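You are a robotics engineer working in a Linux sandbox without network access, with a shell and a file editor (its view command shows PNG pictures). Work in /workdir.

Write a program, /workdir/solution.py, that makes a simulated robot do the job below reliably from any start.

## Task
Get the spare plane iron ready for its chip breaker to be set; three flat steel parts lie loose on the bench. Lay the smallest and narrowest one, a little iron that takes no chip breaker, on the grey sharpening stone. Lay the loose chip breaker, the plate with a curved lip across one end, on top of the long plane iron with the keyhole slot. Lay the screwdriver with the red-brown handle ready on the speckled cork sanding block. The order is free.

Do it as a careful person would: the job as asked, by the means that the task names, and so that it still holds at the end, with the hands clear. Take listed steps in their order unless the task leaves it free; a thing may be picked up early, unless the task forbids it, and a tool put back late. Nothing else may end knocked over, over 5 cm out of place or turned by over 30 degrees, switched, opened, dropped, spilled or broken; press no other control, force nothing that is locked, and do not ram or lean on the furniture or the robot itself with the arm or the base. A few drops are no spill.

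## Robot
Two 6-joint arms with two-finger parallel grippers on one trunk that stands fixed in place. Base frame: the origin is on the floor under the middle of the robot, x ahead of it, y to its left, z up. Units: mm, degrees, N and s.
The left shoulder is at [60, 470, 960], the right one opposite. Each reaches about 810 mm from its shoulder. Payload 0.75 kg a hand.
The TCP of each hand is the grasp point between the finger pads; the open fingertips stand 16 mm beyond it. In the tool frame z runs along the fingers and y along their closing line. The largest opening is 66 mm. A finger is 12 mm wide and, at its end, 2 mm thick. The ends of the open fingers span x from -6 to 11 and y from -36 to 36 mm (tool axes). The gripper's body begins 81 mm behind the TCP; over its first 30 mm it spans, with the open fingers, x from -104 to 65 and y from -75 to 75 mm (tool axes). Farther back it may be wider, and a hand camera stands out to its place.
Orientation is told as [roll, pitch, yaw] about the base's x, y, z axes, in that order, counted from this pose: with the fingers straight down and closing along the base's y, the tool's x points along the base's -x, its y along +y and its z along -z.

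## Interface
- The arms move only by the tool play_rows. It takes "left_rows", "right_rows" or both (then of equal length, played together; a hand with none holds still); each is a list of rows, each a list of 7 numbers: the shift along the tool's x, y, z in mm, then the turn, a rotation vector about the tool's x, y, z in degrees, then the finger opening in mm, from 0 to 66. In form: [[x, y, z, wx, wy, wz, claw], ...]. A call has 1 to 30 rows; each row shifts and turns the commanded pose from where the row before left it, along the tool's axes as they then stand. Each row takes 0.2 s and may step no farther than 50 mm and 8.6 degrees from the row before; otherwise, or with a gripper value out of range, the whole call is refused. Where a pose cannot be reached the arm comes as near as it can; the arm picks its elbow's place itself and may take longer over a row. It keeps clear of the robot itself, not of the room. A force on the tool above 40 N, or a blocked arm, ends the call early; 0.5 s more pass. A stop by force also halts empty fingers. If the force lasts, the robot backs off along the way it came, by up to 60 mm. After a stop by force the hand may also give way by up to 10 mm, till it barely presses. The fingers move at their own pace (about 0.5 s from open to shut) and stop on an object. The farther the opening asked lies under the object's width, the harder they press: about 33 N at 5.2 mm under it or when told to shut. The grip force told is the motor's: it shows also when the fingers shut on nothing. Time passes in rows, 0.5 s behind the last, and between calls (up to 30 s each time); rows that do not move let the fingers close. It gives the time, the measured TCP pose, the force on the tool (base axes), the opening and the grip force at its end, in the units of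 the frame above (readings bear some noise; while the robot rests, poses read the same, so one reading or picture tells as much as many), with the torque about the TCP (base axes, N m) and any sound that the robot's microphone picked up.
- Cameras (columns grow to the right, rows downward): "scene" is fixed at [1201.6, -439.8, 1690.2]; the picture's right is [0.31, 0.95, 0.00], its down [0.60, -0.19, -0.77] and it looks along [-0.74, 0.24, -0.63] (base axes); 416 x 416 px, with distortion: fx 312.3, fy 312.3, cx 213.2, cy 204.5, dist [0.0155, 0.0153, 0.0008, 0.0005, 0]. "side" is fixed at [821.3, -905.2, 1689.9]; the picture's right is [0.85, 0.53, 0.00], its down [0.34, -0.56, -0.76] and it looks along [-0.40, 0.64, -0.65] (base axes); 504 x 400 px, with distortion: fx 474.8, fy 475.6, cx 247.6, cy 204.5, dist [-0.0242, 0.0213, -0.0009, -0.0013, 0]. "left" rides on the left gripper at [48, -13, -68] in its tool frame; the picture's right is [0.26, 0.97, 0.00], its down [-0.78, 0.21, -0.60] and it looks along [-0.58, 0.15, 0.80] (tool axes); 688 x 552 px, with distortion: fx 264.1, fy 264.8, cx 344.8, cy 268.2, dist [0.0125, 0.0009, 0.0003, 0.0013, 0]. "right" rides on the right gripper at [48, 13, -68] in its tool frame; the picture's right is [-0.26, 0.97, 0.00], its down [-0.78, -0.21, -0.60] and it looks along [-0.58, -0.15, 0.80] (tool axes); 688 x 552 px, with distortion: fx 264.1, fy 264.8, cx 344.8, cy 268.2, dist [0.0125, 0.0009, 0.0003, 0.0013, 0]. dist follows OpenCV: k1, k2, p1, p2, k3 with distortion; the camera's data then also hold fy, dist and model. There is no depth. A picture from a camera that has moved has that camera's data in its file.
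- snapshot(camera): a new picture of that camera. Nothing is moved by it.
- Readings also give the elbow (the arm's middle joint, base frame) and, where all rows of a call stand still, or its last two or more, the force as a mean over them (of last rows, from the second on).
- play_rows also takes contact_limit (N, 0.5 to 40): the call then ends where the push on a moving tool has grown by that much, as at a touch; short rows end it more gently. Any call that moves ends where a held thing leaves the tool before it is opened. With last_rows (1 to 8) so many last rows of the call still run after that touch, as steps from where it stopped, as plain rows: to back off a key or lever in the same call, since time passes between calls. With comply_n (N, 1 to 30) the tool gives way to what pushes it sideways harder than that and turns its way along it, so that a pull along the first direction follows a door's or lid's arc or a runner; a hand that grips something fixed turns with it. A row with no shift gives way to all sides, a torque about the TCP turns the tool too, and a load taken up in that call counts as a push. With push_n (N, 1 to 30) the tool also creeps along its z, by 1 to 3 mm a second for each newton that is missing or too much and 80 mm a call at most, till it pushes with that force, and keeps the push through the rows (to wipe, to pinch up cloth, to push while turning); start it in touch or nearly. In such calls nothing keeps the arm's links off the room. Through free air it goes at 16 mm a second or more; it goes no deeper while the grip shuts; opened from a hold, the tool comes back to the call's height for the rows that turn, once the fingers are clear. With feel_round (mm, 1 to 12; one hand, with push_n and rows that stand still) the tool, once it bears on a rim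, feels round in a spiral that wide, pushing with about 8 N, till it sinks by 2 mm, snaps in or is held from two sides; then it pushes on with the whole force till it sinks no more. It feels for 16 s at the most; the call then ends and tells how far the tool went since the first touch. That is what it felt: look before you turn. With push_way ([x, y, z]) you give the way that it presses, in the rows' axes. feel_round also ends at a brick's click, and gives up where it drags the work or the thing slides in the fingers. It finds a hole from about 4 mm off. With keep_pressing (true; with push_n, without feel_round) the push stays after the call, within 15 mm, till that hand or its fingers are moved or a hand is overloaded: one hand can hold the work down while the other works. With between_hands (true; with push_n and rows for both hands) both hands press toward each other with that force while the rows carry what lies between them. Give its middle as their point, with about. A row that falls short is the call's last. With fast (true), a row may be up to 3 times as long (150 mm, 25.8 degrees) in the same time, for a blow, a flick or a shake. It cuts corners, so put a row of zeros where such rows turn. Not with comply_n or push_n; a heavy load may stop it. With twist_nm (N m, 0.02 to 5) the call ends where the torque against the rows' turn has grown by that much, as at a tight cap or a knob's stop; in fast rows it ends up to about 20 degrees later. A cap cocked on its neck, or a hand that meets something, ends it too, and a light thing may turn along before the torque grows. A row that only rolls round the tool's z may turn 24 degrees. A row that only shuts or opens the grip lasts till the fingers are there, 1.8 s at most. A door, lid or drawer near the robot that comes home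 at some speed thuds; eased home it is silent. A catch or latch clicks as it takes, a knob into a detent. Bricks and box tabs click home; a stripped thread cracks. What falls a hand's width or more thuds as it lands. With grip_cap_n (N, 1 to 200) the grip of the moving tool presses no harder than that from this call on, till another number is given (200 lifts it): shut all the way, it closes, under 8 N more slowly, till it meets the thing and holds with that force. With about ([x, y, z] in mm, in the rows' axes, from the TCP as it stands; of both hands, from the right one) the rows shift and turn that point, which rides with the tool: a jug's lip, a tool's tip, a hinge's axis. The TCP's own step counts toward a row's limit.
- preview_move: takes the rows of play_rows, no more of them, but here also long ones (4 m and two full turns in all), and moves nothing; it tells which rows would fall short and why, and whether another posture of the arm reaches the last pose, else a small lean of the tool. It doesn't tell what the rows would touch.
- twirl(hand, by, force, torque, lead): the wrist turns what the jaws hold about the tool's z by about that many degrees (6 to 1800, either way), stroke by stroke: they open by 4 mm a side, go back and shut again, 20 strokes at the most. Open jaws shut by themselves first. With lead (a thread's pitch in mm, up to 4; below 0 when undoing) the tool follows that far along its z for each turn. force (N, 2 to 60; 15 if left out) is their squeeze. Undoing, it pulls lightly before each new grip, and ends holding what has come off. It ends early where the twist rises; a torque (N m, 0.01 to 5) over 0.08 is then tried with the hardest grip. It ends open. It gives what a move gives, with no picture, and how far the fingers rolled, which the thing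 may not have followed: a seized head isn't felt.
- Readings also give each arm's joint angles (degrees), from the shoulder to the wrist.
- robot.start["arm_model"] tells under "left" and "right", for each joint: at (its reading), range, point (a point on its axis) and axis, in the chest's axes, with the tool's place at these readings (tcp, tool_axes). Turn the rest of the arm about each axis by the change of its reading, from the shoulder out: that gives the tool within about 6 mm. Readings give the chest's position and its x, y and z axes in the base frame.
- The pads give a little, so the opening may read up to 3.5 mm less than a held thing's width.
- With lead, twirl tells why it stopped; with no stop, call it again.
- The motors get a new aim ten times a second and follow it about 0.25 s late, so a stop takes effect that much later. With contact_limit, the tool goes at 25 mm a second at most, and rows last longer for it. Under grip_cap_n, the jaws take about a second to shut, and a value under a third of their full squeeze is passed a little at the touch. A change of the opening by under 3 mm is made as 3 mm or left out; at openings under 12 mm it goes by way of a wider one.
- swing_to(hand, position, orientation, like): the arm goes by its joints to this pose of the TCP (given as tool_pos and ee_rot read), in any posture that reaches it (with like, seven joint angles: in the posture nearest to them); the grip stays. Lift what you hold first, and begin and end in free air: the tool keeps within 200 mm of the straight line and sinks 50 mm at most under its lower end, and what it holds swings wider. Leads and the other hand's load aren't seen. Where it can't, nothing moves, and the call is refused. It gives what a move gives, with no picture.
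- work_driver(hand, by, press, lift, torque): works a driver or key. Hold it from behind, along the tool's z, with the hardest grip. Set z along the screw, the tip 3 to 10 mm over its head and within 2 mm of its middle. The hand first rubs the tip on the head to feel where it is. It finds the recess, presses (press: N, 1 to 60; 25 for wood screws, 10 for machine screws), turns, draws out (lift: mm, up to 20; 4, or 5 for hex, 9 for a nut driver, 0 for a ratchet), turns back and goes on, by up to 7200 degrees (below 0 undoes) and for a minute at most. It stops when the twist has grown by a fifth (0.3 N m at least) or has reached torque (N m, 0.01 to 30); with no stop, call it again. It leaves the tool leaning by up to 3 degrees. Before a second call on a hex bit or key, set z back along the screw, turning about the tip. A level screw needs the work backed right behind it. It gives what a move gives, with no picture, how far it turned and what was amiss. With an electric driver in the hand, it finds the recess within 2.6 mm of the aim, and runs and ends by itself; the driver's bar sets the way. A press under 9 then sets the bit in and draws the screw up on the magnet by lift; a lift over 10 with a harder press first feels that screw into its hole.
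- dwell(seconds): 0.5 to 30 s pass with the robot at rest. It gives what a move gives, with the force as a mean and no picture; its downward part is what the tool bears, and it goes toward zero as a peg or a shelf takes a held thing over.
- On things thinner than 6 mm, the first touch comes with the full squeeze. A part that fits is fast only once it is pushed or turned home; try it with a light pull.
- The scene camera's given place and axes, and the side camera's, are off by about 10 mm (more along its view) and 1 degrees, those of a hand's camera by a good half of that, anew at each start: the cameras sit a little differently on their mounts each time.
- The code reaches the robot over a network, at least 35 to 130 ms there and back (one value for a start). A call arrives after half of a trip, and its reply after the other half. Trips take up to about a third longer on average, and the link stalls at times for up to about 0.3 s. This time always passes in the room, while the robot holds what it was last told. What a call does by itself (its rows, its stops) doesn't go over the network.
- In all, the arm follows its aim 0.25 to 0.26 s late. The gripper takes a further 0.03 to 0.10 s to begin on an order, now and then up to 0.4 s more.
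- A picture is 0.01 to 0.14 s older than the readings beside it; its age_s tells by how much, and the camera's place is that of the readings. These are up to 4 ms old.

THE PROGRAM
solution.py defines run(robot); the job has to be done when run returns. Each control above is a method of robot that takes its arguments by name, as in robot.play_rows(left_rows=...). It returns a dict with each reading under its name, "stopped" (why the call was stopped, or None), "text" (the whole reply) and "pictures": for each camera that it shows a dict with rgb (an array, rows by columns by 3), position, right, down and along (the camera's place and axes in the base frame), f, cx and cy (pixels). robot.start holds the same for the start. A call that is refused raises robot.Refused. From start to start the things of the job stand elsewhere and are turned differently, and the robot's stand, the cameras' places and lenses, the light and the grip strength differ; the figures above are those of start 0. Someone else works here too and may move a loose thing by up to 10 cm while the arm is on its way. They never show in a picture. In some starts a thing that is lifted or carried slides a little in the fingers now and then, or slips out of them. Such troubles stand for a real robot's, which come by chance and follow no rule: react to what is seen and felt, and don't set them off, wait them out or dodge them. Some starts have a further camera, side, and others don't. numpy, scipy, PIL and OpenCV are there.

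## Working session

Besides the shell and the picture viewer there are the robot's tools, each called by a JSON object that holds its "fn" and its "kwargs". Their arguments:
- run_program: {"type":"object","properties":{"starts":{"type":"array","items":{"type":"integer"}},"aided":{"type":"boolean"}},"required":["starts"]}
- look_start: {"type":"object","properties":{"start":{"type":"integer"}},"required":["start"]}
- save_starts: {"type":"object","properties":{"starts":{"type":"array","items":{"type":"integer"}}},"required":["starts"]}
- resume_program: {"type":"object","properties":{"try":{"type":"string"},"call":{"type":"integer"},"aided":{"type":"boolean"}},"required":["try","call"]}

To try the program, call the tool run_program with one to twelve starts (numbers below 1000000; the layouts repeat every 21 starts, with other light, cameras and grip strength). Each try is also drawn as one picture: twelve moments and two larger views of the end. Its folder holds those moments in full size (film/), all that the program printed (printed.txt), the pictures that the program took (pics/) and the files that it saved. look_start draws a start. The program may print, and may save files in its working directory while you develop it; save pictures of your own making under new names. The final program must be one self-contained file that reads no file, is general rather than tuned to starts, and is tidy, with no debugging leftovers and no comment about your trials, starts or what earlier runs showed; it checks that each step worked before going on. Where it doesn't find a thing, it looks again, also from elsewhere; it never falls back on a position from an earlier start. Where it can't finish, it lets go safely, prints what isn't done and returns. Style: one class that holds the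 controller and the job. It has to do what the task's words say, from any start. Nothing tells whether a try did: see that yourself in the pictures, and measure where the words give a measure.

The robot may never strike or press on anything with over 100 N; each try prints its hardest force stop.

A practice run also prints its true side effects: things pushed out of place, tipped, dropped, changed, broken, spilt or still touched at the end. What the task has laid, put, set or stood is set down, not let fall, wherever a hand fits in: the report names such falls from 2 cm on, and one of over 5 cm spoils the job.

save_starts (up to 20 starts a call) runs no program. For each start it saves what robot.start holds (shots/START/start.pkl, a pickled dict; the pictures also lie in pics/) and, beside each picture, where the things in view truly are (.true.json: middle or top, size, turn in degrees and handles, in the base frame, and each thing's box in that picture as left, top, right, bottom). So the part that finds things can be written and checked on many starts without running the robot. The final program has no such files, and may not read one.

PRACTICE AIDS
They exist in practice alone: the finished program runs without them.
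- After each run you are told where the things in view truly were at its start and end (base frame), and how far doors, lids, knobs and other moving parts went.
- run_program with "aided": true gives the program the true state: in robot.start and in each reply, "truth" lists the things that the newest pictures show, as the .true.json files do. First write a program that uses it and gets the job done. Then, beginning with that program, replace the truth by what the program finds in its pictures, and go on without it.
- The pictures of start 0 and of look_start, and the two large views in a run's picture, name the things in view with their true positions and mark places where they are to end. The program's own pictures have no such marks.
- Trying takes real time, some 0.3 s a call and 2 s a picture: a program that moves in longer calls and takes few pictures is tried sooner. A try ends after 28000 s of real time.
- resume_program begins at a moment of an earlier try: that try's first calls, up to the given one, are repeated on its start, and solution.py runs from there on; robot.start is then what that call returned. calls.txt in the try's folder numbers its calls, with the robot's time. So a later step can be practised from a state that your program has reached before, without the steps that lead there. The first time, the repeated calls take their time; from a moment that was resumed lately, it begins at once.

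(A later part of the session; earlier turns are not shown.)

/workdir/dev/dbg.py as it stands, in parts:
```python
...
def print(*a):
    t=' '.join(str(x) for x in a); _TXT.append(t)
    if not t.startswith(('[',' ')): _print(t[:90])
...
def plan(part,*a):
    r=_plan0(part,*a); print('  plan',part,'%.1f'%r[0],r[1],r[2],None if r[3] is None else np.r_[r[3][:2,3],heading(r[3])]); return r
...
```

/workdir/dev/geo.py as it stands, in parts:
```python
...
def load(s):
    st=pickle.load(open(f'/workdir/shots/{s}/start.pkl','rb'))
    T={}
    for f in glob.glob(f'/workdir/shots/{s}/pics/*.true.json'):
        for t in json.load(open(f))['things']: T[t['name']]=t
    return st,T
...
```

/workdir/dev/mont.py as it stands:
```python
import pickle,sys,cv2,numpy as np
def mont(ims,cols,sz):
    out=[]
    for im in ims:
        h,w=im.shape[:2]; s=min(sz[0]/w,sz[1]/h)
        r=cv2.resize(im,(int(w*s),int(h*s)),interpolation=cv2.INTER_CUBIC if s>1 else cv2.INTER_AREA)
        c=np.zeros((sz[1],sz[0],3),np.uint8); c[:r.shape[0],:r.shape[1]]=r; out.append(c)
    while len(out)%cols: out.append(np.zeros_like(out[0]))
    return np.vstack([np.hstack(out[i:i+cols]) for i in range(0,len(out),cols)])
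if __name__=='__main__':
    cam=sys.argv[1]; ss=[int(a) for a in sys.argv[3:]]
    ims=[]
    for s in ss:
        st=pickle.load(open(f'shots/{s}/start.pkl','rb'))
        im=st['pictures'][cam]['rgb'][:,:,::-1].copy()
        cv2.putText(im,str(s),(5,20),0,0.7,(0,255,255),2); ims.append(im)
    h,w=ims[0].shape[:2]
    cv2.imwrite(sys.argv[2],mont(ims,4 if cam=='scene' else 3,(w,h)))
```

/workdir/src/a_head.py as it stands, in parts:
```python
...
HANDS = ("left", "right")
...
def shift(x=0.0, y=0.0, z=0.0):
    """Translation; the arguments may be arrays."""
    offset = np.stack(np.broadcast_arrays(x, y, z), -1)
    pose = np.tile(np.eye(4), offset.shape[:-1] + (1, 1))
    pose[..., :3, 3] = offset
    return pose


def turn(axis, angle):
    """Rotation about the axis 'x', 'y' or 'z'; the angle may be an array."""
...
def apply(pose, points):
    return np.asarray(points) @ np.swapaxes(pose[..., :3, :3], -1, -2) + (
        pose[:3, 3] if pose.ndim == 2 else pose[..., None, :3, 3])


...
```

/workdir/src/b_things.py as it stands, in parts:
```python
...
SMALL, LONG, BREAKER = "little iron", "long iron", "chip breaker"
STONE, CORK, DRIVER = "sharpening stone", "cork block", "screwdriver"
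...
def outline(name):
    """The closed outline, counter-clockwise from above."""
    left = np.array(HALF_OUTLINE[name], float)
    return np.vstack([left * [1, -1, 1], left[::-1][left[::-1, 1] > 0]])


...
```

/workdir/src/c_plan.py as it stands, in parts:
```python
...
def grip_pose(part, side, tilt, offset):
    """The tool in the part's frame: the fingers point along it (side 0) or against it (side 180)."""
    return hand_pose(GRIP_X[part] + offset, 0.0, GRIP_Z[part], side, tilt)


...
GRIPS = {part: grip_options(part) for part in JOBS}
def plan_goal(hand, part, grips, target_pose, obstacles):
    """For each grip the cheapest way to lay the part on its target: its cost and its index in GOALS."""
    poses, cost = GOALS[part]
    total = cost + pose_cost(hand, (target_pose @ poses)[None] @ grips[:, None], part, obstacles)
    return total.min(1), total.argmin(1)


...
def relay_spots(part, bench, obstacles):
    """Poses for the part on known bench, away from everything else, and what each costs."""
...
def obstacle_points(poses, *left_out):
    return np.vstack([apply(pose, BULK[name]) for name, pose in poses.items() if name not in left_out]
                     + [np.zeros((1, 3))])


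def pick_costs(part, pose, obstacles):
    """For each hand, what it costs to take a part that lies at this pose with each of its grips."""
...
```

```bash
cd /workdir; sed -n 1,270p src/m_job.py
```

```text
# ---------------------------------------------------------------- the controller and the job

class Job:
    """Steers by the hand cameras: every grip and release is made relative to the thing as that hand sees it.
    A step that fails raises RuntimeError; the hand then lets go safely and the part is tried afresh."""

    def __init__(self, robot):
        self.robot = robot
        self.reading = robot.start
        self.command = {}  # the pose that each arm was last told; a stop voids them
        self.claw = dict.fromkeys(HANDS, FULL_OPENING)
        self.offsets = {hand: np.zeros(6) for hand in HANDS}  # from the joints' readings to their true angles
        self.doubt = {hand: offset_doubt(hand) for hand in HANDS}  # the offsets' covariance
        self.given_mount = {hand: np.linalg.inv(self.read_tool(hand)) @ camera_pose(robot.start["pictures"][hand])
                            for hand in HANDS}
        self.mount = {hand: (self.given_mount[hand], 0.0) for hand in HANDS}  # and how well it is calibrated
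        self.hand = None  # the hand that is out over the bench
        self.view = None  # its last picture
        self.poses = {}  # where the things were last seen
        self.missing = set(SEARCH_ORDER)  # the things that have to be searched for
        self.fallen = set()  # the parts that left the fingers and were not seen since
        self.bench = None  # points known to lie on the bench
        self.failed_grips = []  # the grips tried since one last held
        self.lookout = {}  # the hand and grip with which each part was laid
        self.held = None  # the name of the part in the fingers and its pose in the tool frame

    # ------------------------------------------------------------ moving

    def read_tool(self, hand):
        pose = shift(*self.reading[hand + "_tool_pos"])
        pose[:3, :3] = Rotation.from_euler("xyz", self.reading[hand + "_ee_rot"], degrees=True).as_matrix()
        return pose @ FINGERS_DOWN

    def joints(self):
        return inverse(self.hand, self.read_tool(self.hand))

    def tool(self):
        """Where the tool truly is, as far as known."""
        return forward(self.hand, self.joints() + self.offsets[self.hand])

    def joints_for(self, tools):
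        return inverse(self.hand, within_reach(self.hand, tools)) - self.offsets[self.hand]

    def opening(self):
        return self.reading[self.hand + "_gripper_width"]

    def swing(self, hand, pose):
        """Go to a pose as read, by the joints. This also makes the commanded pose known."""
        pose = within_reach(hand, pose)
        angles = Rotation.from_matrix((pose @ FINGERS_DOWN)[:3, :3]).as_euler("xyz", degrees=True)
        try:
            self.reading = self.robot.swing_to(hand=hand, position=pose[:3, 3].tolist(), orientation=angles.tolist(),
                                               like=list(self.reading[hand + "_joint angles"]))
        except self.robot.Refused:
            pose = self.read_tool(hand)
        self.command[hand] = pose

    def play(self, joint_commands, retries=2):
        """Command these joint angles one after the other, and come to rest. Friction alone can trip the force stop
        of a stretched arm, so the way is taken up again after one."""
        hand, rows = self.hand, []
        for q in joint_commands:
            pose = forward(hand, q)
            step = step_between(self.command[hand], pose)
            for remaining in range(int(max(np.linalg.norm(step[:3]) / 45, np.linalg.norm(step[3:]) / 8)) + 1, 0, -1):
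                step = step_between(self.command[hand], pose) / remaining
                rows.append([*step.tolist(), self.claw[hand]])
                self.command[hand] = self.command[hand] @ step_pose(step)
        rows.append([0.0] * 6 + [self.claw[hand]])
        for first in range(0, len(rows), 30):
            self.reading = self.robot.play_rows(**{hand + "_rows": rows[first:first + 30]})
            trouble = self.reading["stopped"] or "out of reach" in self.reading["text"] and "a pose was out of reach"
            if trouble:
                self.command.clear()
                self.swing(hand, shift(z=20) @ self.read_tool(hand))
                if "force" not in trouble or not retries:
                    raise RuntimeError(trouble.partition(";")[0])
                reached = np.abs(np.reshape(joint_commands, (-1, 6)) - self.joints()).max(1)
                return self.play(joint_commands[reached.argmin() if len(reached) else 0:], retries - 1)

    def set_fingers(self, opening):
        self.claw[self.hand] = float(np.clip(opening, 0, FULL_OPENING))
        self.play([])

    def move(self, *waypoints, pace=30.0):
        """Go through the waypoints in straight lines, with the commands leading the joints against friction."""
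        path = [self.tool()]
        for goal in waypoints:
            start, step = path[-1], step_between(path[-1], goal)
            count = int(max(np.linalg.norm(step[:3]), 5 * np.linalg.norm(step[3:])) / pace) + 1
            path += [start @ step_pose(step * (i + 1) / count) for i in range(count)]
        joints = self.joints_for(np.array(path))
        lead, anchor, commands = inverse(self.hand, self.command[self.hand]) - joints[0], joints[0], []
        for q in joints[1:]:
            moved = np.abs(q - anchor) > 0.1
            lead = np.where(moved, np.where(q < anchor, *friction_leads(q)), lead)
            anchor = np.where(moved, q, anchor)
            commands.append(q + lead)
        self.play(commands)

    def settle(self, goal, tolerance=1.0):
        """Work off what friction has left of the fingertips' way to the goal, sparing the sticky shoulder."""
        hand, weights = self.hand, np.array([0.6, 1, 1, 1.2, 1.0, 1.0])
        goal = forward(hand, self.joints_for(goal)) @ shift(*TIP)

        def miss(q):
            return weights * step_between(goal, forward(hand, q) @ shift(*TIP))

        for _ in range(4):
            q = self.joints()
            error, slopes = -miss(q), slopes_of(miss, q)
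            if np.linalg.norm(error[:3]) < tolerance and np.linalg.norm(error[3:]) < 2.5 * tolerance:
                return
            change = np.linalg.solve(slopes.T @ slopes + np.diag([0.3, 8, 0.5, 0.3, 0.3, 0.1]), slopes.T @ error)
            lead = inverse(hand, self.command[hand]) - q
            back, ahead = friction_leads(q)
            pushed = change + np.where(change > 0, np.maximum(lead, ahead), np.minimum(lead, back))
            self.play([q + np.where(np.abs(change) * np.linalg.norm(slopes, axis=0) > 0.3, pushed, lead)])

    def travel(self, goal):
        """With an empty hand: up, over and down to the goal."""
        start = self.tool()
        heights = [max(BENCH_Z + 70, apply(pose, TIP)[2]) for pose in (start, goal)]
        self.claw[self.hand] = FULL_OPENING
        self.move(*path_over(self.hand, start, goal, heights, 80), goal, pace=38)

    def use(self, hand):
        """Bring the other hand out of this one's way."""
        if self.hand not in (None, hand):
            self.travel(PARK[self.hand])
        if hand and hand not in self.command:
            self.swing(hand, PARK[hand])
        self.hand = hand

    # ------------------------------------------------------------ looking

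    def look(self):
        """A picture from the hand's camera, with the fingers masked."""
        hand = self.hand
        picture = self.robot.snapshot(camera=hand)["pictures"][hand]
        if self.held is None and self.mount[hand][1] < 0.88:
            self.mount[hand] = max(self.mount[hand], calibrate_mount(picture, self.given_mount[hand], self.opening()),
                                   key=lambda fit: fit[1])
        tool = self.tool()
        self.view = dict(make_view(picture, tool @ self.mount[hand][0]), tool=tool)
        for hull in finger_hulls(self.opening()):
            hide(self.view, apply(tool, hull), 3)
        return self.view

    def note(self, found):
        """Keep the poses fitted in the last picture, and learn the joints' offsets from what lies flat on the bench."""
        hand = self.hand
        self.doubt[hand] += 0.02 * (offset_doubt(hand) - self.doubt[hand])
        in_tool = {name: np.linalg.inv(self.view["tool"]) @ pose for name, pose in found.items()}
        for name in found:
            if name in {DRIVER} | self.fallen or not lies_on_bench(self.poses.get(name, shift(z=BENCH_Z))):
                continue

            def lean_and_height(q):
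                pose = forward(hand, q) @ in_tool[name]
                return np.r_[np.degrees(pose[:2, 2]), pose[2, 3] - BENCH_Z]

            q, distance = self.joints() + self.offsets[hand], np.linalg.norm(in_tool[name][:3, 3])
            error, slopes = lean_and_height(q), slopes_of(lean_and_height, q)
            noise = (np.array([1.0, 1.0, 2.0]) + distance / np.array([200, 200, 50])) ** 2
            spread = slopes @ self.doubt[hand] @ slopes.T
            noise *= 1 + (error @ np.linalg.solve(spread + np.diag(noise), error) / 4) ** 2
            gain = self.doubt[hand] @ slopes.T @ np.linalg.inv(spread + np.diag(noise))
            self.offsets[hand] -= gain @ error
            self.doubt[hand] -= gain @ slopes @ self.doubt[hand]
        self.poses.update({name: levelled(self.tool() @ pose) for name, pose in in_tool.items()})
        self.missing -= set(found)
        self.fallen -= set(found)

    def tilt_doubt(self):
        """How far things may seem to lean in the next picture."""
        slopes = slopes_of(lambda q: np.degrees(forward(self.hand, q)[:3, 2]), self.joints())
        return np.sqrt(np.trace(slopes @ self.doubt[self.hand] @ slopes.T)) + 1.0

    def identify(self, spans):
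        """Fit these things in the last picture, each within its span of where it was, a missing one anywhere."""
        view, found, tilt = self.view, {}, self.tilt_doubt()
        for name in sorted(SEARCH_ORDER, key=lambda name: (name not in self.poses, name == LONG and name in self.poses)):
            poses, pose = {**self.poses, **found}, None
            if name not in spans:
                continue
            if name in self.fallen:
                pose = locate_fallen(view, name, poses, tilt)
            elif name in self.poses:
                pose = locate(view, name, poses, spans[name], tilt)
            if pose is None and name in self.missing:
                pose, quality = detect(view, name, poses, (540, 0.28 * SHOULDER[self.hand][1]), (260, 430), tilt)
                pose = pose if quality > GOOD_FIT else None
            if pose is not None:
                found[name] = pose
                mask(view, name, pose, name in JOBS or name not in self.poses)
        self.note(found)
        return set(found)

    def observe(self, wanted, span=0.0):
        """Look for a thing where it is expected, or within span of there, and follow the things around it.
        Tells whether it was found."""
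        view, spans = self.look(), {}
        if self.held:
            self.refit_held()
        for name in set(self.poses) - self.missing - {self.held and self.held[0]}:
            in_sight = share_in_sight(view, name, self.poses[name])
            if in_sight > 0.25 and np.linalg.norm(self.poses[name][:2, 3] - view["tool"][:2, 3]) < 200:
                spans[name] = 120 * (in_sight > 0.6)
        return wanted in self.identify({**spans, wanted: span})

    def refit_held(self):
        """Follow the held part as it slides in the fingers, and mask it in the picture."""
        (part, in_tool), tool = self.held, self.view["tool"]
        pose, quality = None, 0.0
        for pitch, slack, tilt in ((0, 3, 3), (0, 8, 6), *itertools.product((12, -12, 24, -24, 36, -36), [6], [6])):
            guess = tool @ shift(*TIP) @ turn("y", pitch) @ shift(*-TIP) @ in_tool
            if quality < GOOD_FIT:
                pose, quality = max((pose, quality), refine(self.view, part, guess, slack, tilt, False),
                                    key=lambda fit: fit[1] + 0.05 * (fit[0] is pose))
        if quality > FAIR_FIT:
            self.held = part, np.linalg.inv(tool) @ pose
        rim = np.vstack([BULK[part], BULK[part] - [0, 0, 4]])
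        hide(self.view, apply(tool @ self.held[1], rim), 3)

    def survey(self, names):
        """Search the bench from above, from one place after another, until these things are found."""
        places = [(380, 200, 265, 18, 5), (450, 220, 250, 0, 25), (400, 60, 230, 35, 10), (430, 340, 250, -10, 10)]
        hands = sorted(HANDS, key=lambda hand: hand != self.hand)
        for (x, y, height, inward, tilt), hand in itertools.product(places, hands):
            if not self.missing & set(names):
                return
            side = np.sign(SHOULDER[hand][1])
            self.use(hand)
            self.travel(hand_pose(x, side * y, BENCH_Z + height, -side * inward, tilt))
            self.look()
            self.identify(dict.fromkeys(SEARCH_ORDER, 120))
        if self.missing & set(names):
            raise RuntimeError("can't find the " + " and the ".join(sorted(self.missing & set(names))))

    # ------------------------------------------------------------ taking a part

    def obstacles(self, *left_out):
        return obstacle_points(self.poses, *left_out)

    def inspect(self, part, grip):
        """Look at a part from well short of this grip on it."""
        self.travel(shift(z=15) @ self.poses[part] @ grip @ shift(z=-60))
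        if not self.observe(part, 130):
            self.missing.add(part)
            raise RuntimeError("it isn't where it was")

    def approach(self, part):
        """Plan the part's move and look at it from there, until the plan stands. Gives the grip and a relay spot."""
        ready = []
        for looks in range(1, 5):
            cost, hand, option, spot = plan(part, self.poses, self.bench, self.failed_grips + ready)
            if not np.isfinite(cost):
                break
            grip = grip_pose(part, *option)
            self.failed_grips.append((hand, option, 6.0))
            if ready and (hand, option[0]) == (ready[0][0], ready[0][1][0]):
                return grip, spot
            self.use(hand)
            self.inspect(part, grip)
            self.failed_grips.pop()
            ready = [(hand, option, -2.0 * looks ** 3)]
        raise RuntimeError("no hand finds a way to move it")
```

```bash
cd /workdir; sed -n 270,520p src/m_job.py; cat dev/dbg.py dev/build.sh dev/ev.sh dev/lg.sh
```

```text
        raise RuntimeError("no hand finds a way to move it")

    def drag_clear(self, part):
        """Where a part is hard to grip as it lies, hook it with the shut fingertips and draw it to a better place."""
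        as_it_lies = min(costs.min() for costs in pick_costs(part, self.poses[part], self.obstacles(part)).values())
        as_it_lies += 8 * len(self.failed_grips)
        if as_it_lies < 25 or self.rests_on_target(part):
            return
        cost, hand, start, end = plan_drag(part, self.poses, self.bench)
        if cost + 10 >= as_it_lies:
            return
        hook, way = np.linalg.inv(self.poses[part]) @ start, end @ np.linalg.inv(start)
        self.use(hand)
        self.inspect(part, hook)
        self.claw[hand] = 0.0
        self.move(*(shift(z=height) @ self.poses[part] @ hook for height in (45, 22)), pace=10)
        self.align(part, shift(z=22) @ hook, 2.0)
        start = self.poses[part] @ hook
        self.move(start, pace=4)
        self.move(start, way @ start, pace=5)
        self.move(shift(z=45) @ way @ start, pace=10)
        self.poses[part] = resting(part, way @ self.poses[part], self.poses)
        self.failed_grips.clear()
        self.fallen.add(part)
        self.missing.add(part)
        self.survey([part])

    def finger_room(self, part, tool, *left_out):
        """How far each finger may stand off the part."""
        low, high = low_and_high(part, self.poses[part], self.obstacles(part, *left_out))
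        gaps = free_gaps(tool, GRIP_WIDTH[part] / 2, np.vstack([low, high]) if part == SMALL else high)
        return np.clip(gaps / 2, 1.5, min(10, (FULL_OPENING - GRIP_WIDTH[part]) / 2))

    def align(self, part, grip, tolerance):
        """Bring the hand to this pose in the part's frame, as the pictures show it."""
        for _ in range(4):
            self.settle(self.poses[part] @ grip, tolerance / 2)
            before = self.poses[part]
            if not self.observe(part) or np.linalg.norm(before[:3, 3] - self.poses[part][:3, 3]) > 20:
                raise RuntimeError("it has moved")
            error = step_between(self.poses[part] @ grip @ shift(*TIP), self.tool() @ shift(*TIP))
            if abs(error[1]) < tolerance and np.linalg.norm(error[:3]) < 5 and np.linalg.norm(error[3:]) < 3.5:
                return
            self.move(self.poses[part] @ grip, pace=10)

    def descend(self, part, grip, depth, room):
        """Lower the fingers to this grip, telling them to go deeper until they are there or stand on the bench."""
        height = np.inf
        for _ in range(4):
            self.move(self.poses[part] @ shift(z=-depth) @ grip, pace=4)
            if not self.observe(part):
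                raise RuntimeError("it has moved")
            error = apply(np.linalg.inv(self.poses[part]) @ self.tool(), TIP) - apply(grip, TIP)
            if abs(error[1]) > room + 2 or abs(error[0]) > 20:
                raise RuntimeError("the fingers are not beside it")
            if error[2] < (DOWN_Z[part] if error[2] < height - 0.7 else DOWN_Z[part] + 1.5):
                return
            height, depth = error[2], depth + 3
        raise RuntimeError("the fingers don't get down beside it")

    def grasp(self, part, grip):
        """Lower the open fingers beside the part, close them on it and lift it a little."""
        self.move(*(shift(z=height) @ self.poses[part] @ grip for height in (45, 30)), pace=15)
        self.align(part, shift(z=30) @ grip, 6.0)
        room = self.finger_room(part, self.poses[part] @ grip)
        self.claw[self.hand] = GRIP_WIDTH[part] + room.sum()
        grip = grip @ shift(y=(room[1] - room[0]) / 2)
        self.move(self.poses[part] @ shift(z=HOVER_Z[part]) @ grip, pace=8)
        self.align(part, shift(z=HOVER_Z[part]) @ grip, np.clip(room.min() / 2, 1.0, 2.5))
        beside = free_gaps(self.poses[part] @ grip, GRIP_WIDTH[part] / 2, self.obstacles(part))
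        if part == BREAKER and (beside < room + 3).any():
            self.descend(part, shift(z=3.5) @ grip, 0.0, room.max())
        else:
            self.descend(part, grip, PRESS_Z[part], room.max())
        in_tool = np.linalg.inv(self.tool()) @ self.poses[part]
        self.set_fingers(0)
        self.held = part, shift(y=-in_tool[1, 3]) @ in_tool
        self.check_grip()
        self.failed_grips.clear()
        tool, out = self.tool(), np.eye(4)
        if part == SMALL and lies_on_bench(self.poses[part]):
            out = way_out(part, self.poses[part], self.obstacles(part))
        self.move(shift(z=2) @ tool, shift(z=2) @ out @ tool, shift(z=16) @ out @ tool, pace=5)
        self.look()
        self.refit_held()

    def check_grip(self):
        if not -6 < self.opening() - GRIP_WIDTH[self.held[0]] < 4:
            raise RuntimeError("it isn't in the fingers")

    # ------------------------------------------------------------ laying it down

    def carrying_height(self, goal):
        """The fingertips' height at which the held part just clears what lies on its way to this tool pose."""
        (part, in_tool), tool = self.held, self.tool()
        way = np.linspace(*((pose @ in_tool)[:2, 3] for pose in (tool, goal)), 12)
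        obstacles = self.obstacles(part)
        near = np.linalg.norm(obstacles[:, None, :2] - way, axis=-1).min(1) < 100
        ground = max(BENCH_Z + PLACE_HEIGHT[CORK if part == DRIVER else STONE], self.poses[part][2, 3], *obstacles[near, 2])
        return ground + 20 + apply(goal, TIP)[2] - (goal @ in_tool)[2, 3]

    def carry(self, goal, above=0.0):
        """Carry the held part to over this tool pose, so low that it can't fall far, and end this much higher."""
        height, start = self.carrying_height(goal), self.tool()
        heights = [max(height, apply(start, TIP)[2]), height + above]
        self.move(*path_over(self.hand, start, goal, heights, 60), pace=20)
        self.check_grip()

    def goal_on_target(self):
        """The best tool pose for laying the held part on its target, in the target's frame."""
        part, grip = self.held[0], np.linalg.inv(self.held[1])
        cost, index = plan_goal(self.hand, part, grip[None], self.poses[JOBS[part]], self.obstacles(part, JOBS[part]))
        if not np.isfinite(cost[0]):
            raise RuntimeError(f"the {JOBS[part]} is out of this hand's reach")
        return GOALS[part][0][index[0]] @ grip

    def viewpoints(self, target, goal):
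        """Places around the goal, best first, from where the held part and the fingers hide least of the target:
        each a tool pose and a height above the way there."""
        x, y, above = np.array(list(itertools.product(range(-100, 101, 20), range(-100, 101, 20), (5, 25)))).T
        tools = shift(x, y) @ goal
        raised = within_reach(self.hand, shift(z=self.carrying_height(goal) + above - apply(goal, TIP)[2]) @ tools)
        edges = apply(self.view["tool"] @ np.linalg.inv(raised) @ self.poses[target], EDGES[target][0])
        in_sight = sample(cv2.erode(self.view["free"], np.ones((25, 25), np.uint8)), project(self.view, edges), 0)
        crosswise = np.abs(EDGES[target][1][:, 0]) < 0.9
        (part, in_tool), obstacles = self.held, self.obstacles(self.held[0])
        detour = np.hypot(x, y) + np.linalg.norm(tools[:, :2, 3] - self.tool()[:2, 3], axis=1)
        over_rim = distances(part, raised @ in_tool, obstacles[obstacles[:, 2] > BENCH_Z + 15]).min(1, initial=99) < 8
        merit = (np.minimum(in_sight.mean(1), 0.75) + 0.5 * np.minimum(in_sight[:, crosswise].mean(1), 0.6)
                 - detour / 400 - above / 400 - 0.1 * over_rim - 0.06 * strain(self.hand, raised)
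                 - excess(self.bench[:, 0].min() + 35 - (raised @ in_tool)[:, 0, 3], 15))
        chosen = []
        for index in np.argsort(-merit)[:120]:
            if all(np.hypot(x[index] - x[i], y[index] - y[i]) > 70 for i in chosen):
                chosen.append(index)
        return [(tools[index], above[index]) for index in chosen[:3]]

    def aim(self):
        """Find the held part's target afresh. Gives the pose that the part is to have on it."""
        target = JOBS[self.held[0]]
        for viewpoint in self.viewpoints(target, self.poses[target] @ self.goal_on_target()):
            self.carry(*viewpoint)
            if self.observe(target, 130):
                return self.poses[target] @ self.goal_on_target() @ self.held[1]
        self.missing.add(target)
        raise RuntimeError(f"the {target} isn't where it was")

    def set_down(self, pose):
        """Lower the held part to this pose, let go and draw the hand back."""
        self.carry(pose @ np.linalg.inv(self.held[1]))
        self.look()
        self.refit_held()
        goal = pose @ np.linalg.inv(self.held[1])
        self.move(shift(z=7) @ goal, pace=5)
        self.settle(shift(z=7) @ goal)
        self.move(shift(z=-3) @ goal, pace=3)
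        self.check_grip()
        self.let_go()

    def let_go(self):
        (part, in_tool), tool = self.held, self.tool()
        self.poses[part], self.held = levelled(tool @ in_tool), None
        self.set_fingers(GRIP_WIDTH[part] + 2 * min(self.finger_room(part, tool, JOBS[part]).min() + 2, 7))
        self.move(shift(z=35) @ self.tool(), pace=8)

    def rests_on_target(self, part):
        target = JOBS[part]
        relative = np.linalg.inv(self.poses[target]) @ self.poses[part]
        room = HALF_SIZE[target] - (0, 15 if part == BREAKER else 0)
        return bool((np.abs(apply(relative, FOOTING[part])[:, :2]) < room).all()
                    and abs(relative[2, 3] - PLACE_HEIGHT[target]) < 10 and inclination(relative) < 12)

    # ------------------------------------------------------------ the job

    def transfer(self, part):
        """Move a part to its target, or to a spot from where it can be brought there. Tells whether it is in place."""
        self.survey([part, JOBS[part]])
        self.drag_clear(part)
        grip, spot = self.approach(part)
        if not self.rests_on_target(part):
            self.grasp(part, grip)
            self.set_down(self.aim() if spot is None else shift(z=self.poses[part][2, 3] - BENCH_Z) @ spot)
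            self.inspect(part, grip)
        self.lookout[part] = self.hand, grip
        return self.rests_on_target(part)

    def recover(self):
        """After a failed step: put a held part back where it was taken, and lift the open hand clear."""
        if self.held and self.opening() > GRIP_WIDTH[self.held[0]] - 6:
            self.set_down(self.poses[self.held[0]])
        elif self.held:
            (part, in_tool), self.held = self.held, None
            self.poses[part] = resting(part, self.tool() @ in_tool, self.poses)
            self.fallen.add(part)
            self.missing.add(part)
        tool = self.tool()
        self.move(shift(z=max(BENCH_Z + 60 - apply(tool, TIP)[2], 0)) @ tool, pace=10)

    def still_in_place(self, part):
        hand, grip = self.lookout[part]
        self.use(hand)
        self.inspect(part, grip)
        return self.rests_on_target(part)

    def attempt(self, step, *arguments):
        """Take a step. Gives what it gives, or None where it failed."""
        try:
            return step(*arguments)
        except (RuntimeError, self.robot.Refused) as trouble:
            print(f"{step.__name__} failed: {trouble}")
            return None

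    def work_on(self, part):
        self.failed_grips.clear()
        for _ in range(ATTEMPTS):
            in_place = None if self.held else self.attempt(self.transfer, part)
            if in_place:
                return True
            if in_place is None:
                self.attempt(self.recover)
        return False

    def run(self):
        for hand in HANDS:
            self.swing(hand, PARK[hand])
        self.attempt(self.survey, SEARCH_ORDER)
        self.bench = np.vstack([apply(pose, outline(name) * (name in (LONG, BREAKER, CORK)))[:, :2]
                                for name, pose in self.poses.items()] or [np.zeros((0, 2))])
        placed = [part for part in JOBS if self.work_on(part)]
        undone = [part for part in JOBS
                  if not (part in placed and (part == placed[-1] or self.attempt(self.still_in_place, part))
                          or self.work_on(part))]
        if self.held:
            self.attempt(self.let_go)
        self.attempt(self.use, None)
        print("not done: " + ", ".join(undone) if undone else "done")


def run(robot):
    Job(robot).run()


# ---- dev logging
DROPS=0
import pickle, time as _time
np.set_printoptions(precision=1,suppress=True,linewidth=200)
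_NAMES=dict(zip(['block plane iron','spare iron','spare chip breaker','diamond sharpening stone','sanding block','chip breaker screwdriver'],[SMALL,LONG,BREAKER,STONE,CORK,DRIVER]))
import sys; _MOV=[]; _LOG=[]; _TXT=[]; _print=print
def print(*a):
    t=' '.join(str(x) for x in a); _TXT.append(t)
    if not t.startswith(('[',' ')): _print(t[:90])
_refine0=refine
def refine(view,name,*a,**k):
    r=_refine0(view,name,*a,**k); q=view.setdefault('q',{}); q[name]=max(q.get(name,0),float(r[1])); return r
_plan0=plan
def plan(part,*a):
    r=_plan0(part,*a); print('  plan',part,'%.1f'%r[0],r[1],r[2],None if r[3] is None else np.r_[r[3][:2,3],heading(r[3])]); return r
class _Robot:
    def __init__(s,r): s.r=r; s.start=r.start; s.Refused=r.Refused; s.n=0; s.last=None
    def __getattr__(s,k):
        def f(**kw):
            s.n+=1; o=getattr(s.r,k)(**kw); s.last=o
            if o.get('stopped') or 'out of reach' in o['text']: print('  STOP',o['stopped'],'|',o['text'][:0].replace('\n',' '))
            return o
        return f
class Dbg(Job):
    def P(s,*a): print('[%3d %5.1f]'%(s.robot.n,s.reading['time']),*a)
    def st(s):
        T=s.tool(); return '%s tip %s dir %.0f F %s w %.1f'%(s.hand[0],apply(T,TIP),heading(T@FINGERS_DOWN),np.array(s.reading[s.hand+'_ft_force']),s.opening())
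    def look(s):
        v=Job.look(s); o=s.robot.last
        s.rec=dict(n=s.robot.n,hand=s.hand,view={k:x for k,x in v.items() if k not in('channels','free')},w=s.opening(),before=dict(s.poses),held=s.held,truth=o.get('truth'),found={},tag=s.tag,tilt=s.tilt_doubt()); _LOG.append(s.rec); return v
    def note(s,found):
        s.rec['found']=dict(found); s.rec['q']=dict(s.view.get('q',{})); old=dict(s.poses); Job.note(s,found)
        s.P('see',s.st(),'tw',s.offsets[s.hand],'mt %.2f'%s.mount[s.hand][1])
        for n,q in s.view.get('q',{}).items():
            if n in found: print('        %s q%.2f at %s d %s lean %s'%(n[:9],q,np.r_[s.poses[n][:3,3],heading(s.poses[n])],step_between(old[n],s.poses[n])[[0,1,2,5]] if n in old else '',step_between(levelled(found[n]),found[n])[3:5]))
            elif q>0.3: print('        (%s q%.2f)'%(n[:9],q))
    def refit_held(s):
        a=s.held[1]; Job.refit_held(s); s.rec['held2']=s.held; s.P('held q%.2f'%s.view.get('q',{}).pop(s.held[0],0),step_between(a,s.held[1]),'tip in part',apply(np.linalg.inv(s.held[1]),TIP),s.st())
    def settle(s,goal,*a):
        n=s.robot.n; e0=apply(s.tool(),TIP)-apply(goal,TIP); Job.settle(s,goal,*a); s.P('settle',e0,'->',apply(s.tool(),TIP)-apply(goal,TIP),step_between(goal,s.tool())[3:],s.robot.n-n)
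    def play(s,cmds,*a):
        fn=sys._getframe(2).f_code.co_name
        if DROPS and s.held and fn=='carry' and s.drops.get(s.held[0],0)<DROPS and len(cmds)>2 and s.rng.random()<len(cmds)/22:
            s.drops[s.held[0]]=s.drops.get(s.held[0],0)+1; k=s.rng.integers(2,len(cmds)+1); Job.play(s,cmds[:k]); w=s.opening()
            s.P('DROP',s.held[0],s.st())
            for w in (w+7,0): s.claw[s.hand]=float(w); s.reading=s.robot.play_rows(**{s.hand+'_rows':[[0]*6+[float(w)]]})
            raise RuntimeError('DROP')
        m=dict(n=s.robot.n,hand=s.hand,q0=s.joints(),c0=inverse(s.hand,s.command[s.hand]),cmds=np.array(cmds),held=s.held and s.held[0],tag=s.tag,fn=sys._getframe(1).f_code.co_name,fn2=sys._getframe(2).f_code.co_name,goal=getattr(s,'goal',None),stop=True); _MOV.append(m)
        try: Job.play(s,cmds,*a); m['stop']=False
        finally: m.update(q=s.joints(),F=np.array(s.reading[s.hand+'_ft_force']))
    def joints_for(s,t): s.goal=Job.joints_for(s,t); return s.goal
    def set_fingers(s,w): Job.set_fingers(s,w); s.P('fingers %.1f'%w,s.st())
    def finger_room(s,*a): r=Job.finger_room(s,*a); print('  room',r); return r
def _tagged(k):
    def f(s,*a):
        s.tag=k+' '+' '.join(x for x in a if isinstance(x,str)); s.P('==',s.tag); return getattr(Job,k)(s,*a)
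    setattr(Dbg,k,f)
_pd=plan_drag
def plan_drag(*a):
    r=_pd(*a); print('  plan drag %.1f'%r[0],r[1],*([apply(r[2],TIP),apply(r[3],TIP),heading(r[2]@FINGERS_DOWN),inclination(r[2]@FINGERS_DOWN)] if r[1] else [])); return r
for _k in('survey','inspect','grasp','aim','set_down','recover'): _tagged(_k)
_wo=way_out
def way_out(*a):
    r=_wo(*a); print('  way_out',r[:2,3]); return r
def run(robot):
    for h in HANDS:
        if h not in robot.start['pictures']: robot.start['pictures'][h]=robot.snapshot(camera=h)['pictures'][h]
    J=Dbg(_Robot(robot)); J.tag=''; J.drops={}; J.rng=np.random.default_rng(int(abs(robot.start['left_tool_pos'][0]*1000+robot.start['right_tool_pos'][1]*77)))
    try: J.run()
    finally:
        J.P('END cpu %.0f'%_time.process_time()); pickle.dump(dict(views=_LOG,moves=_MOV),open('log.pkl','wb')); open('dbg.txt','w').write('\n'.join(_TXT)+'\n')
#!/bin/bash
cd /workdir; cat src/[a-z]_*.py > solution.py
[ "$1" = final ] || sed "s/^DROPS=0/DROPS=${1:-0}/" dev/dbg.py >> solution.py
python -c "import ast;ast.parse(open('solution.py').read())" && python -c "import sys; sys.dont_write_bytecode=True; import solution"; wc -l solution.py
#!/bin/bash
# ev.sh run_start from to : events only
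f=$(ls -d /workdir/runs/$1/ | head -1)dbg.txt
grep "== [gr]\|DROP \|STOP\|failed\|plan\|fingers 0" $f | grep -v "== recover\|failed: DROP\|failed: stopped" | sed 's/  */ /g; s/; the commanded.*//; s/ F \[.*w / w /' | sed -n "${2:-1},${3:-60}p" | cut -c1-120
#!/bin/bash
# lg.sh run_start pattern nlines
f=$(ls -d /workdir/runs/$1*/ | head -1)dbg.txt
awk -v p="$2" '$0~p{f=1} f' $f | grep -v "^        (" | sed 's/ tw \[[^]]*\] mt [0-9.]*//; s/ lean \[[^]]*\]//; s/  */ /g' | head -${3:-50} | cut -c1-${4:-170}
```

```bash
cd /workdir; ls runs | tail -30; cat runs/014_start30/dbg.txt | grep -v "^        (" | sed 's/ tw \[[^]]*\] mt [0-9.]*//; s/ lean \[[^]]*\]//; s/  */ /g' | cut -c1-150 | awk '/plan drag/{f=1} f' | head -70
```

```text
007_start0
007_start12
007_start15
007_start2
007_start8
007_start9
008_start2
009_start0
009_start12
009_start8
009_start9
010_start0
010_start12
010_start17
010_start8
011_start10
011_start11
011_start13
011_start14
011_start3
011_start4
011_start6
011_start7
012_start21
012_start22
012_start23
012_start26
012_start30
013_start30
014_start30
 plan drag 4.6 left [595.6 116.9 880.4] [530.5 171.5 880. ] -30.00000000000003 29.999999999999993
[ 16 297.1] == inspect chip breaker
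[ 18 300.6] see l tip [566.5 133.3 944.8] dir -30 F [-13. 9.7 0.1] w 65.9
 cork bloc q0.85 at [653.3 239.5 878.2 17.2] d [-0.7 -7.4 0.7 -0.8]
 chip brea q0.99 at [598.5 112. 877.7 58.3] d [-5.7 -5. -2.7 -0.3]
[ 19 303.9] settle [-0.8 0.1 -1.1] -> [-0.8 0.1 -1.1] [0. 0.3 0.2] 0
[ 20 303.9] see l tip [596.3 109.5 899.8] dir -31 F [-2.8 2.3 3.7] w 0.0
 cork bloc q0.82 at [663.2 242.4 878.3 17.1] d [10.3 -0.1 0. -0.1]
 chip brea q1.00 at [599.3 110.8 879.1 58.3] d [-0.6 -1.3 1.4 -0. ]
[ 23 313.1] == survey 
[ 25 315.9] see l tip [ 377.9 199.9 1146.3] dir -18 F [-15.1 13.8 -15.6] w 65.9
 cork bloc q1.00 at [652.4 243.6 877.2 17.3] d [-10. 4.3 -1.1 0.2]
 screwdriv q0.98 at [ 575.5 395.6 878.8 -142.7] d [ 0.9 2.1 -0.4 -1.1]
 chip brea q1.00 at [534.4 169.7 881.6 65.2] d [3.7 2. 1.6 6.9]
 long iron q0.83 at [549.5 -20.1 881.8 23.1] d [-3.3 22.6 -1.1 -1.1]
 plan chip breaker inf left [ 0. 5. -20.] None
transfer failed: no hand finds a way to move it
[ 25 315.9] == recover 
[ 26 318.5] == survey 
 plan chip breaker inf left [ 0. 5. -20.] None
transfer failed: no hand finds a way to move it
[ 26 318.5] == recover 
[ 27 319.7] == survey 
 plan chip breaker inf left [ 0. 5. -20.] None
transfer failed: no hand finds a way to move it
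[ 27 319.7] == recover 
[ 28 320.9] == survey 
 plan chip breaker inf left [ 0. 5. -20.] None
transfer failed: no hand finds a way to move it
[ 28 320.9] == recover 
[ 29 322.0] == survey 
 plan chip breaker inf left [ 0. 5. -20.] None
transfer failed: no hand finds a way to move it
[ 29 322.0] == recover 
[ 30 323.2] == survey 
 plan chip breaker inf left [ 0. 5. -20.] None
transfer failed: no hand finds a way to move it
[ 30 323.2] == recover 
[ 31 324.4] == survey 
 plan chip breaker inf left [ 0. 5. -20.] None
transfer failed: no hand finds a way to move it
[ 31 324.4] == recover 
[ 32 325.6] == survey 
 plan chip breaker inf left [ 0. 5. -20.] None
transfer failed: no hand finds a way to move it
[ 32 325.6] == recover 
[ 33 326.8] == survey 
 plan chip breaker inf left [ 0. 5. -20.] None
transfer failed: no hand finds a way to move it
[ 33 326.8] == recover 
[ 34 328.0] == survey 
 plan chip breaker inf left [ 0. 5. -20.] None
transfer failed: no hand finds a way to move it
[ 34 328.0] == recover 
[ 35 329.2] == survey 
 plan screwdriver 2.4 left [180. 25. 10.] None
[ 35 329.2] == inspect screwdriver
[ 37 332.5] see l tip [524.3 355.4 953.4] dir 37 F [ 1.6 -0.9 6.1] w 65.9
 screwdriv q0.95 at [ 576.8 392. 890.2 -144.7] d [ 1.2 3.6 11.5 -2. ]
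 plan screwdriver 0.4 left [180. 25. 10.] None
[ 37 332.5] == grasp screwdriver
[ 39 336.7] settle [4.4 2.3 2.5] -> [-0.1 0.5 -0.8] [-0.5 0.2 0.1] 1
[ 40 336.7] see l tip [539.4 365.6 914.9] dir 35 F [14.4 -5.5 -4.7] w 65.9
 screwdriv q0.94 at [ 576.7 391.2 891.9 -144.6] d [0.2 0.6 1.7 0.1]
 room [10. 10.]
[ 42 339.1] settle [-0.2 -0.9 1.1] -> [ 0.5 -0.1 -0.3] [ 0.1 0.1 -0.3] 1
[ 43 339.1] see l tip [542.6 366. 901.4] dir 35 F [ 1.5 -1.9 6.4] w 51.0
 screwdriv q0.85 at [ 576.9 390.9 892. -144.6] d [0. 0.3 0.1 0. ]
[ 45 340.9] see l tip [545.2 368.4 889.1] dir 35 F [ 1.6 -0.3 5.3] w 51.0
 screwdriv q0.86 at [ 576.3 390.4 892.8 -144.7] d [ 0.7 0. 0.9 -0.1]
```

```bash
cd /workdir; head -30 runs/014_start30/dbg.txt | cut -c1-150; cat dev/lib.py | head -60; cat dev/t17.py
```

```text
[  2 262.9] == survey 
[  4 265.3] see l tip [ 379.6  199.9 1146.7] dir -18 F [-15.3  13.2 -16.9] w 65.9 tw [-0.  -0.  -0.   0.  -0.1 -0. ] mt 1.00
        cork bloc q1.00 at [650.1 248.1 878.   18.1] d  lean [ 1.3 -0.2]
        screwdriv q0.97 at [ 573.9  398.   879.5 -142.3] d  lean [0.  0.8]
        (long iron q0.56)
        chip brea q1.00 at [596.3 120.6 880.8  58.2] d  lean [-0.5  0.5]
        (little ir q0.46)
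[  7 272.7] see r tip [ 381.8 -199.7 1146. ] dir 18 F [-16.1 -14.3 -15.4] w 65.9 tw [ 0.3 -0.1  0.1 -1.3 -0.4 -0.2] mt 0.78
        (chip brea q0.35)
        sharpenin q1.00 at [ 596.  -174.4  877.8   -1.1] d  lean [1.9 3.7]
        long iron q1.00 at [556.4 -43.9 879.8  22.6] d  lean [1.8 1.9]
        (little ir q0.47)
[ 10 279.1] see l tip [ 449.5  220.2 1132.3] dir -0 F [-12.5  11.5 -10.1] w 65.9 tw [-0.1  0.   0.   0.2 -0.   0.3] mt 1.00
        sharpenin q0.92 at [ 604.8 -133.7  881.     2.4] d [ 8.1 40.8  3.3  3.5] lean [-1.2  0.8]
        cork bloc q0.97 at [651.7 246.7 877.5  18. ] d [ 1.1 -1.8 -0.5 -0.1] lean [ 0.8 -0.2]
        screwdriv q0.83 at [ 574.9  397.8  879.2 -141.6] d [-0.6  0.8 -0.3  0.7] lean [0.  0.4]
        chip brea q0.96 at [597.2 119.5 880.4  58.6] d [-0.5 -1.3 -0.4  0.4] lean [-0. -0.]
        long iron q0.96 at [557.3 -21.8 876.4  27.6] d [ 9.3 20.  -3.3  5. ] lean [ 0.7 -0.4]
        little ir q0.80 at [ 597.2 -131.6  908.4    2. ] d  lean [-1.2  0.5]
[ 10 279.1] == survey 
  plan little iron 3.0 right [  0.  30. -10.] None
[ 11 284.5] == inspect little iron
[ 13 288.7] see r tip [ 557.2 -133.7  976.3] dir 5 F [-20.2 -18.   -6.5] w 65.9 tw [ 0.7 -0.1  0.1 -2.8 -0.4 -1.9] mt 1.00
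        sharpenin q0.91 at [ 610.7 -167.4  875.2    0.2] d [  4.5 -33.9  -5.8  -2.2] lean [2.3 1.9]
        little ir q0.92 at [ 604.9 -161.9  901.6  179. ] d [  6.6 -30.5  -6.8 177.1] lean [-3.8 -1.3]
        long iron q0.92 at [560.3 -39.  882.9  23.8] d [ -5.3 -16.6   6.5  -3.8] lean [3.2 0. ]
  plan little iron 2.3 right [180.  30.   0.] None
[ 13 288.7] == inspect little iron
[ 15 292.4] see r tip [ 575.2 -160.1  967.2] dir -0 F [15.9 11.9  1.1] w 65.9 tw [ 0.9 -0.1  0.1 -3.3 -0.4 -2.3] mt 1.00
        sharpenin q0.95 at [ 611.7 -166.9  877.1    0.6] d [1.  0.5 1.9 0.4] lean [0.9 0.8]
import sys,glob,time; sys.path.insert(0,'/workdir/dev')
from geo import load,N,snaps,local
import pickle
for f in sorted(glob.glob('/workdir/src/[a-e]_*.py')): exec(compile(open(f).read(),f,'exec'))
np.set_printoptions(precision=2,suppress=True,linewidth=200)
NAMES=dict(zip(N,[SMALL,LONG,BREAKER,STONE,CORK,DRIVER]))
def truth_poses(T):
    if isinstance(T,list): T={t['name']:t for t in T}
    return {NAMES[n]:shift(*t['centre'][:2],880.)@turn('z',t['yaw']+(0 if n=='sanding block' else 90)) for n,t in T.items() if n in NAMES}
from mont import mont
def tool_of(r,h):
    p=shift(*r[h+'_tool_pos']); p[:3,:3]=Rotation.from_euler('xyz',r[h+'_ee_rot'],degrees=True).as_matrix(); return p@FINGERS_DOWN
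def views_of(f):
    L=pickle.load(open(f,'rb')); st=L['start']; given={};true={};out=[]
    for v in L['views']:
        h=v['hand']
        if h not in given:
            given[h]=np.linalg.inv(tool_of(st,h))@camera_pose(st['pictures'][h]); C=[calibrate_mount(u['pic'],given[h],u['w']) for u in L['views'] if u['hand']==h and u['w']>40][:6]
            true[h],q=max(C,key=lambda c:c[1]); v['cal']=(step_between(given[h],true[h]),[(round(float(c[1]),2),round(float(np.linalg.norm(apply(true[h]@np.linalg.inv(c[0]),TIP)-TIP)),1)) for c in C])
        tool=camera_pose(v['pic'])@np.linalg.inv(given[h]); w=make_view(v['pic'],tool@true[h]); w.update({k:x for k,x in v.items() if k!='tool'},tool=tool)
        for hull in finger_hulls(v['w']): hide(w,apply(tool,hull),3)
        out.append(w)
    return out
def overlay(v,items,mask=True):
    im=v['rgb'][:,:,::-1].copy()
    if mask: im[cv2.morphologyEx(v['free'],cv2.MORPH_GRADIENT,np.ones((2,2)))>0]=(255,0,255)
    for name,pose,ok in items:
        P=edges_seen(name,(np.linalg.inv(pose)@v['camera'])[:3,3])[0]
        for i,p in enumerate(project(v,apply(pose,P))):
            if abs(p).max()<2000: cv2.circle(im,(int(p[0]*4),int(p[1]*4)),4,(0,255,0) if ok is None or ok[i] else (0,0,255),-1,cv2.LINE_AA,2)
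    return im
from sv import *
import sv
R={SMALL:[],BREAKER:[]}
for f in sorted(glob.glob('/workdir/runs/01[012]_start*/log.pkl')):
    run=f.split('/')[3]
    for r in loglist(run)[::2]:
        if not set(R)&set(r['found']): continue
        v=getview(r)
        if r.get('held2'): hide(v,apply(v['tool']@r['held2'][1],BULK[r['held2'][0]]),3)
        for n in R:
            if n in r['found']: R[n].append((round(float(groove_depth(v,n,r['found'][n])),3),run,r['n']))
    sv._C.clear()
for n in R: print(n,len(R[n]),np.percentile([x[0] for x in R[n]],[50,90,97]),sorted(R[n])[-8:])
r=[r for r in loglist('012_start30') if r['n']==128][0]; print(groove_depth(getview(r),BREAKER,r['found'][BREAKER]))
```

```bash
cd /workdir; cat > dev/t18.py <<'E'
from lib import *
P={STONE:(611.7,-166.9,880,0.6),SMALL:(605,-162,906,179),CORK:(652.4,243.6,880,17.3),DRIVER:(575.5,395.6,880,-142.7),BREAKER:(534.4,169.7,880,65.2),LONG:(549.5,-20.1,880,23.1)}
poses={n:shift(*p[:3])@turn('z',p[3]) for n,p in P.items()}
bench=np.vstack([apply(pose, outline(name) * (name in (LONG, BREAKER, CORK)))[:, :2] for name, pose in poses.items()])
part=BREAKER
ob=obstacle_points(poses,part)
print({h:c.min() for h,c in pick_costs(part,poses[part],ob).items()})
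options, option_cost = GRIPS[part]
grips=grip_pose(part,*options.T)
for h in HANDS: print(h,plan_goal(h,part,grips,poses[LONG],obstacle_points(poses,part,LONG))[0].min())
print(bench.min(0),len(relay_spots(part,bench,ob)[0]))
print(plan(part,poses,bench,[]))
E
cd dev; python t18.py; cd ..; python - <<'E'
import json,glob
import numpy as np
for s in range(21):
    f=glob.glob(f'/workdir/shots/{s}/pics/*scene*.true.json')[0]
    T=json.load(open(f))
    if isinstance(T,dict): T=T.get('things',T)
    print(s,' '.join('%s(%d,%d,%d)'%(t['name'].split()[-1][:5],t['centre'][0],t['centre'][1],t['yaw']) for t in T if t['name'] in ['block plane iron','spare iron','spare chip breaker','diamond sharpening stone','sanding block','chip breaker screwdriver']))
E
```

```text
{'left': np.float64(1.2341497568468924), 'right': np.float64(inf)}
left inf
right 0.0
[ 459.97 -166.9 ] 895
(np.float64(19.658424632236304), 'left', array([180.,  25.,   0.]), array([[  0.26,  -0.97,   0.  , 517.37],
       [  0.97,   0.26,   0.  ,  96.  ],
       [  0.  ,   0.  ,   1.  , 880.  ],
       [  0.  ,   0.  ,   0.  ,   1.  ]]))
0 iron(514,-26,-71) stone(540,-220,90) break(440,123,0) iron(504,-82,-63) screw(651,264,88) block(538,89,-171)
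1 iron(499,-17,-89) stone(540,-220,90) break(440,123,0) iron(504,-82,-63) screw(519,298,109) block(584,78,167)
2 iron(507,119,-2) stone(511,-216,-84) break(440,123,0) iron(504,-82,-63) screw(447,284,-179) block(617,125,168)
3 iron(473,-13,161) stone(598,-221,-89) break(440,123,0) iron(504,-82,-63) screw(421,274,-56) block(601,100,-144)
4 iron(490,-2,-53) stone(540,-220,90) break(440,123,0) iron(504,-82,-63) screw(422,312,51) block(550,138,-176)
5 iron(434,-74,-13) stone(518,-266,-83) break(440,73,0) iron(504,-132,-63) screw(405,277,51) block(626,109,0)
6 iron(481,-13,-105) stone(522,-223,84) break(440,123,0) iron(504,-82,-63) screw(392,306,108) block(553,158,-61)
7 iron(545,-34,-48) stone(540,-270,90) break(440,73,0) iron(504,-132,-63) screw(457,343,150) block(558,107,-55)
8 iron(401,-7,112) stone(507,-146,89) break(390,173,0) iron(454,-32,-63) screw(352,358,0) block(542,239,46)
9 iron(511,39,-117) stone(609,-159,-87) break(490,173,0) iron(554,-32,-63) screw(487,450,165) block(650,238,17)
10 iron(499,-67,-89) stone(509,-256,85) break(440,73,0) iron(504,-132,-63) screw(361,248,12) block(554,27,-21)
11 iron(498,40,-135) stone(590,-170,90) break(490,173,0) iron(554,-32,-63) screw(508,289,85) block(650,177,-121)
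12 iron(604,-53,-63) stone(629,-251,89) break(490,73,0) iron(554,-132,-63) screw(465,333,124) block(679,155,7)
13 iron(440,-59,66) stone(540,-270,90) break(440,73,0) iron(504,-132,-63) screw(560,218,50) block(535,63,108)
14 iron(487,-3,-49) stone(553,-232,-91) break(440,123,0) iron(504,-82,-63) screw(418,284,-45) block(609,126,1)
15 iron(453,-7,-118) stone(500,-233,88) break(440,123,0) iron(504,-82,-63) screw(456,312,-82) block(589,49,-10)
16 iron(510,30,-59) stone(559,-168,98) break(440,173,0) iron(504,-32,-63) screw(483,310,92) block(549,165,-14)
17 iron(518,-10,-128) stone(540,-218,86) break(490,123,0) iron(554,-82,-63) screw(487,399,168) block(594,121,128)
18 iron(434,-76,-18) stone(540,-270,90) break(440,73,0) iron(504,-132,-63) screw(356,274,-76) block(555,73,-137)
19 iron(463,-73,117) stone(540,-270,90) break(440,73,0) iron(504,-132,-63) screw(423,274,-169) block(548,220,-138)
20 iron(451,73,92) stone(492,-170,86) break(440,173,0) iron(504,-32,-63) screw(565,338,-62) block(610,207,139)
```

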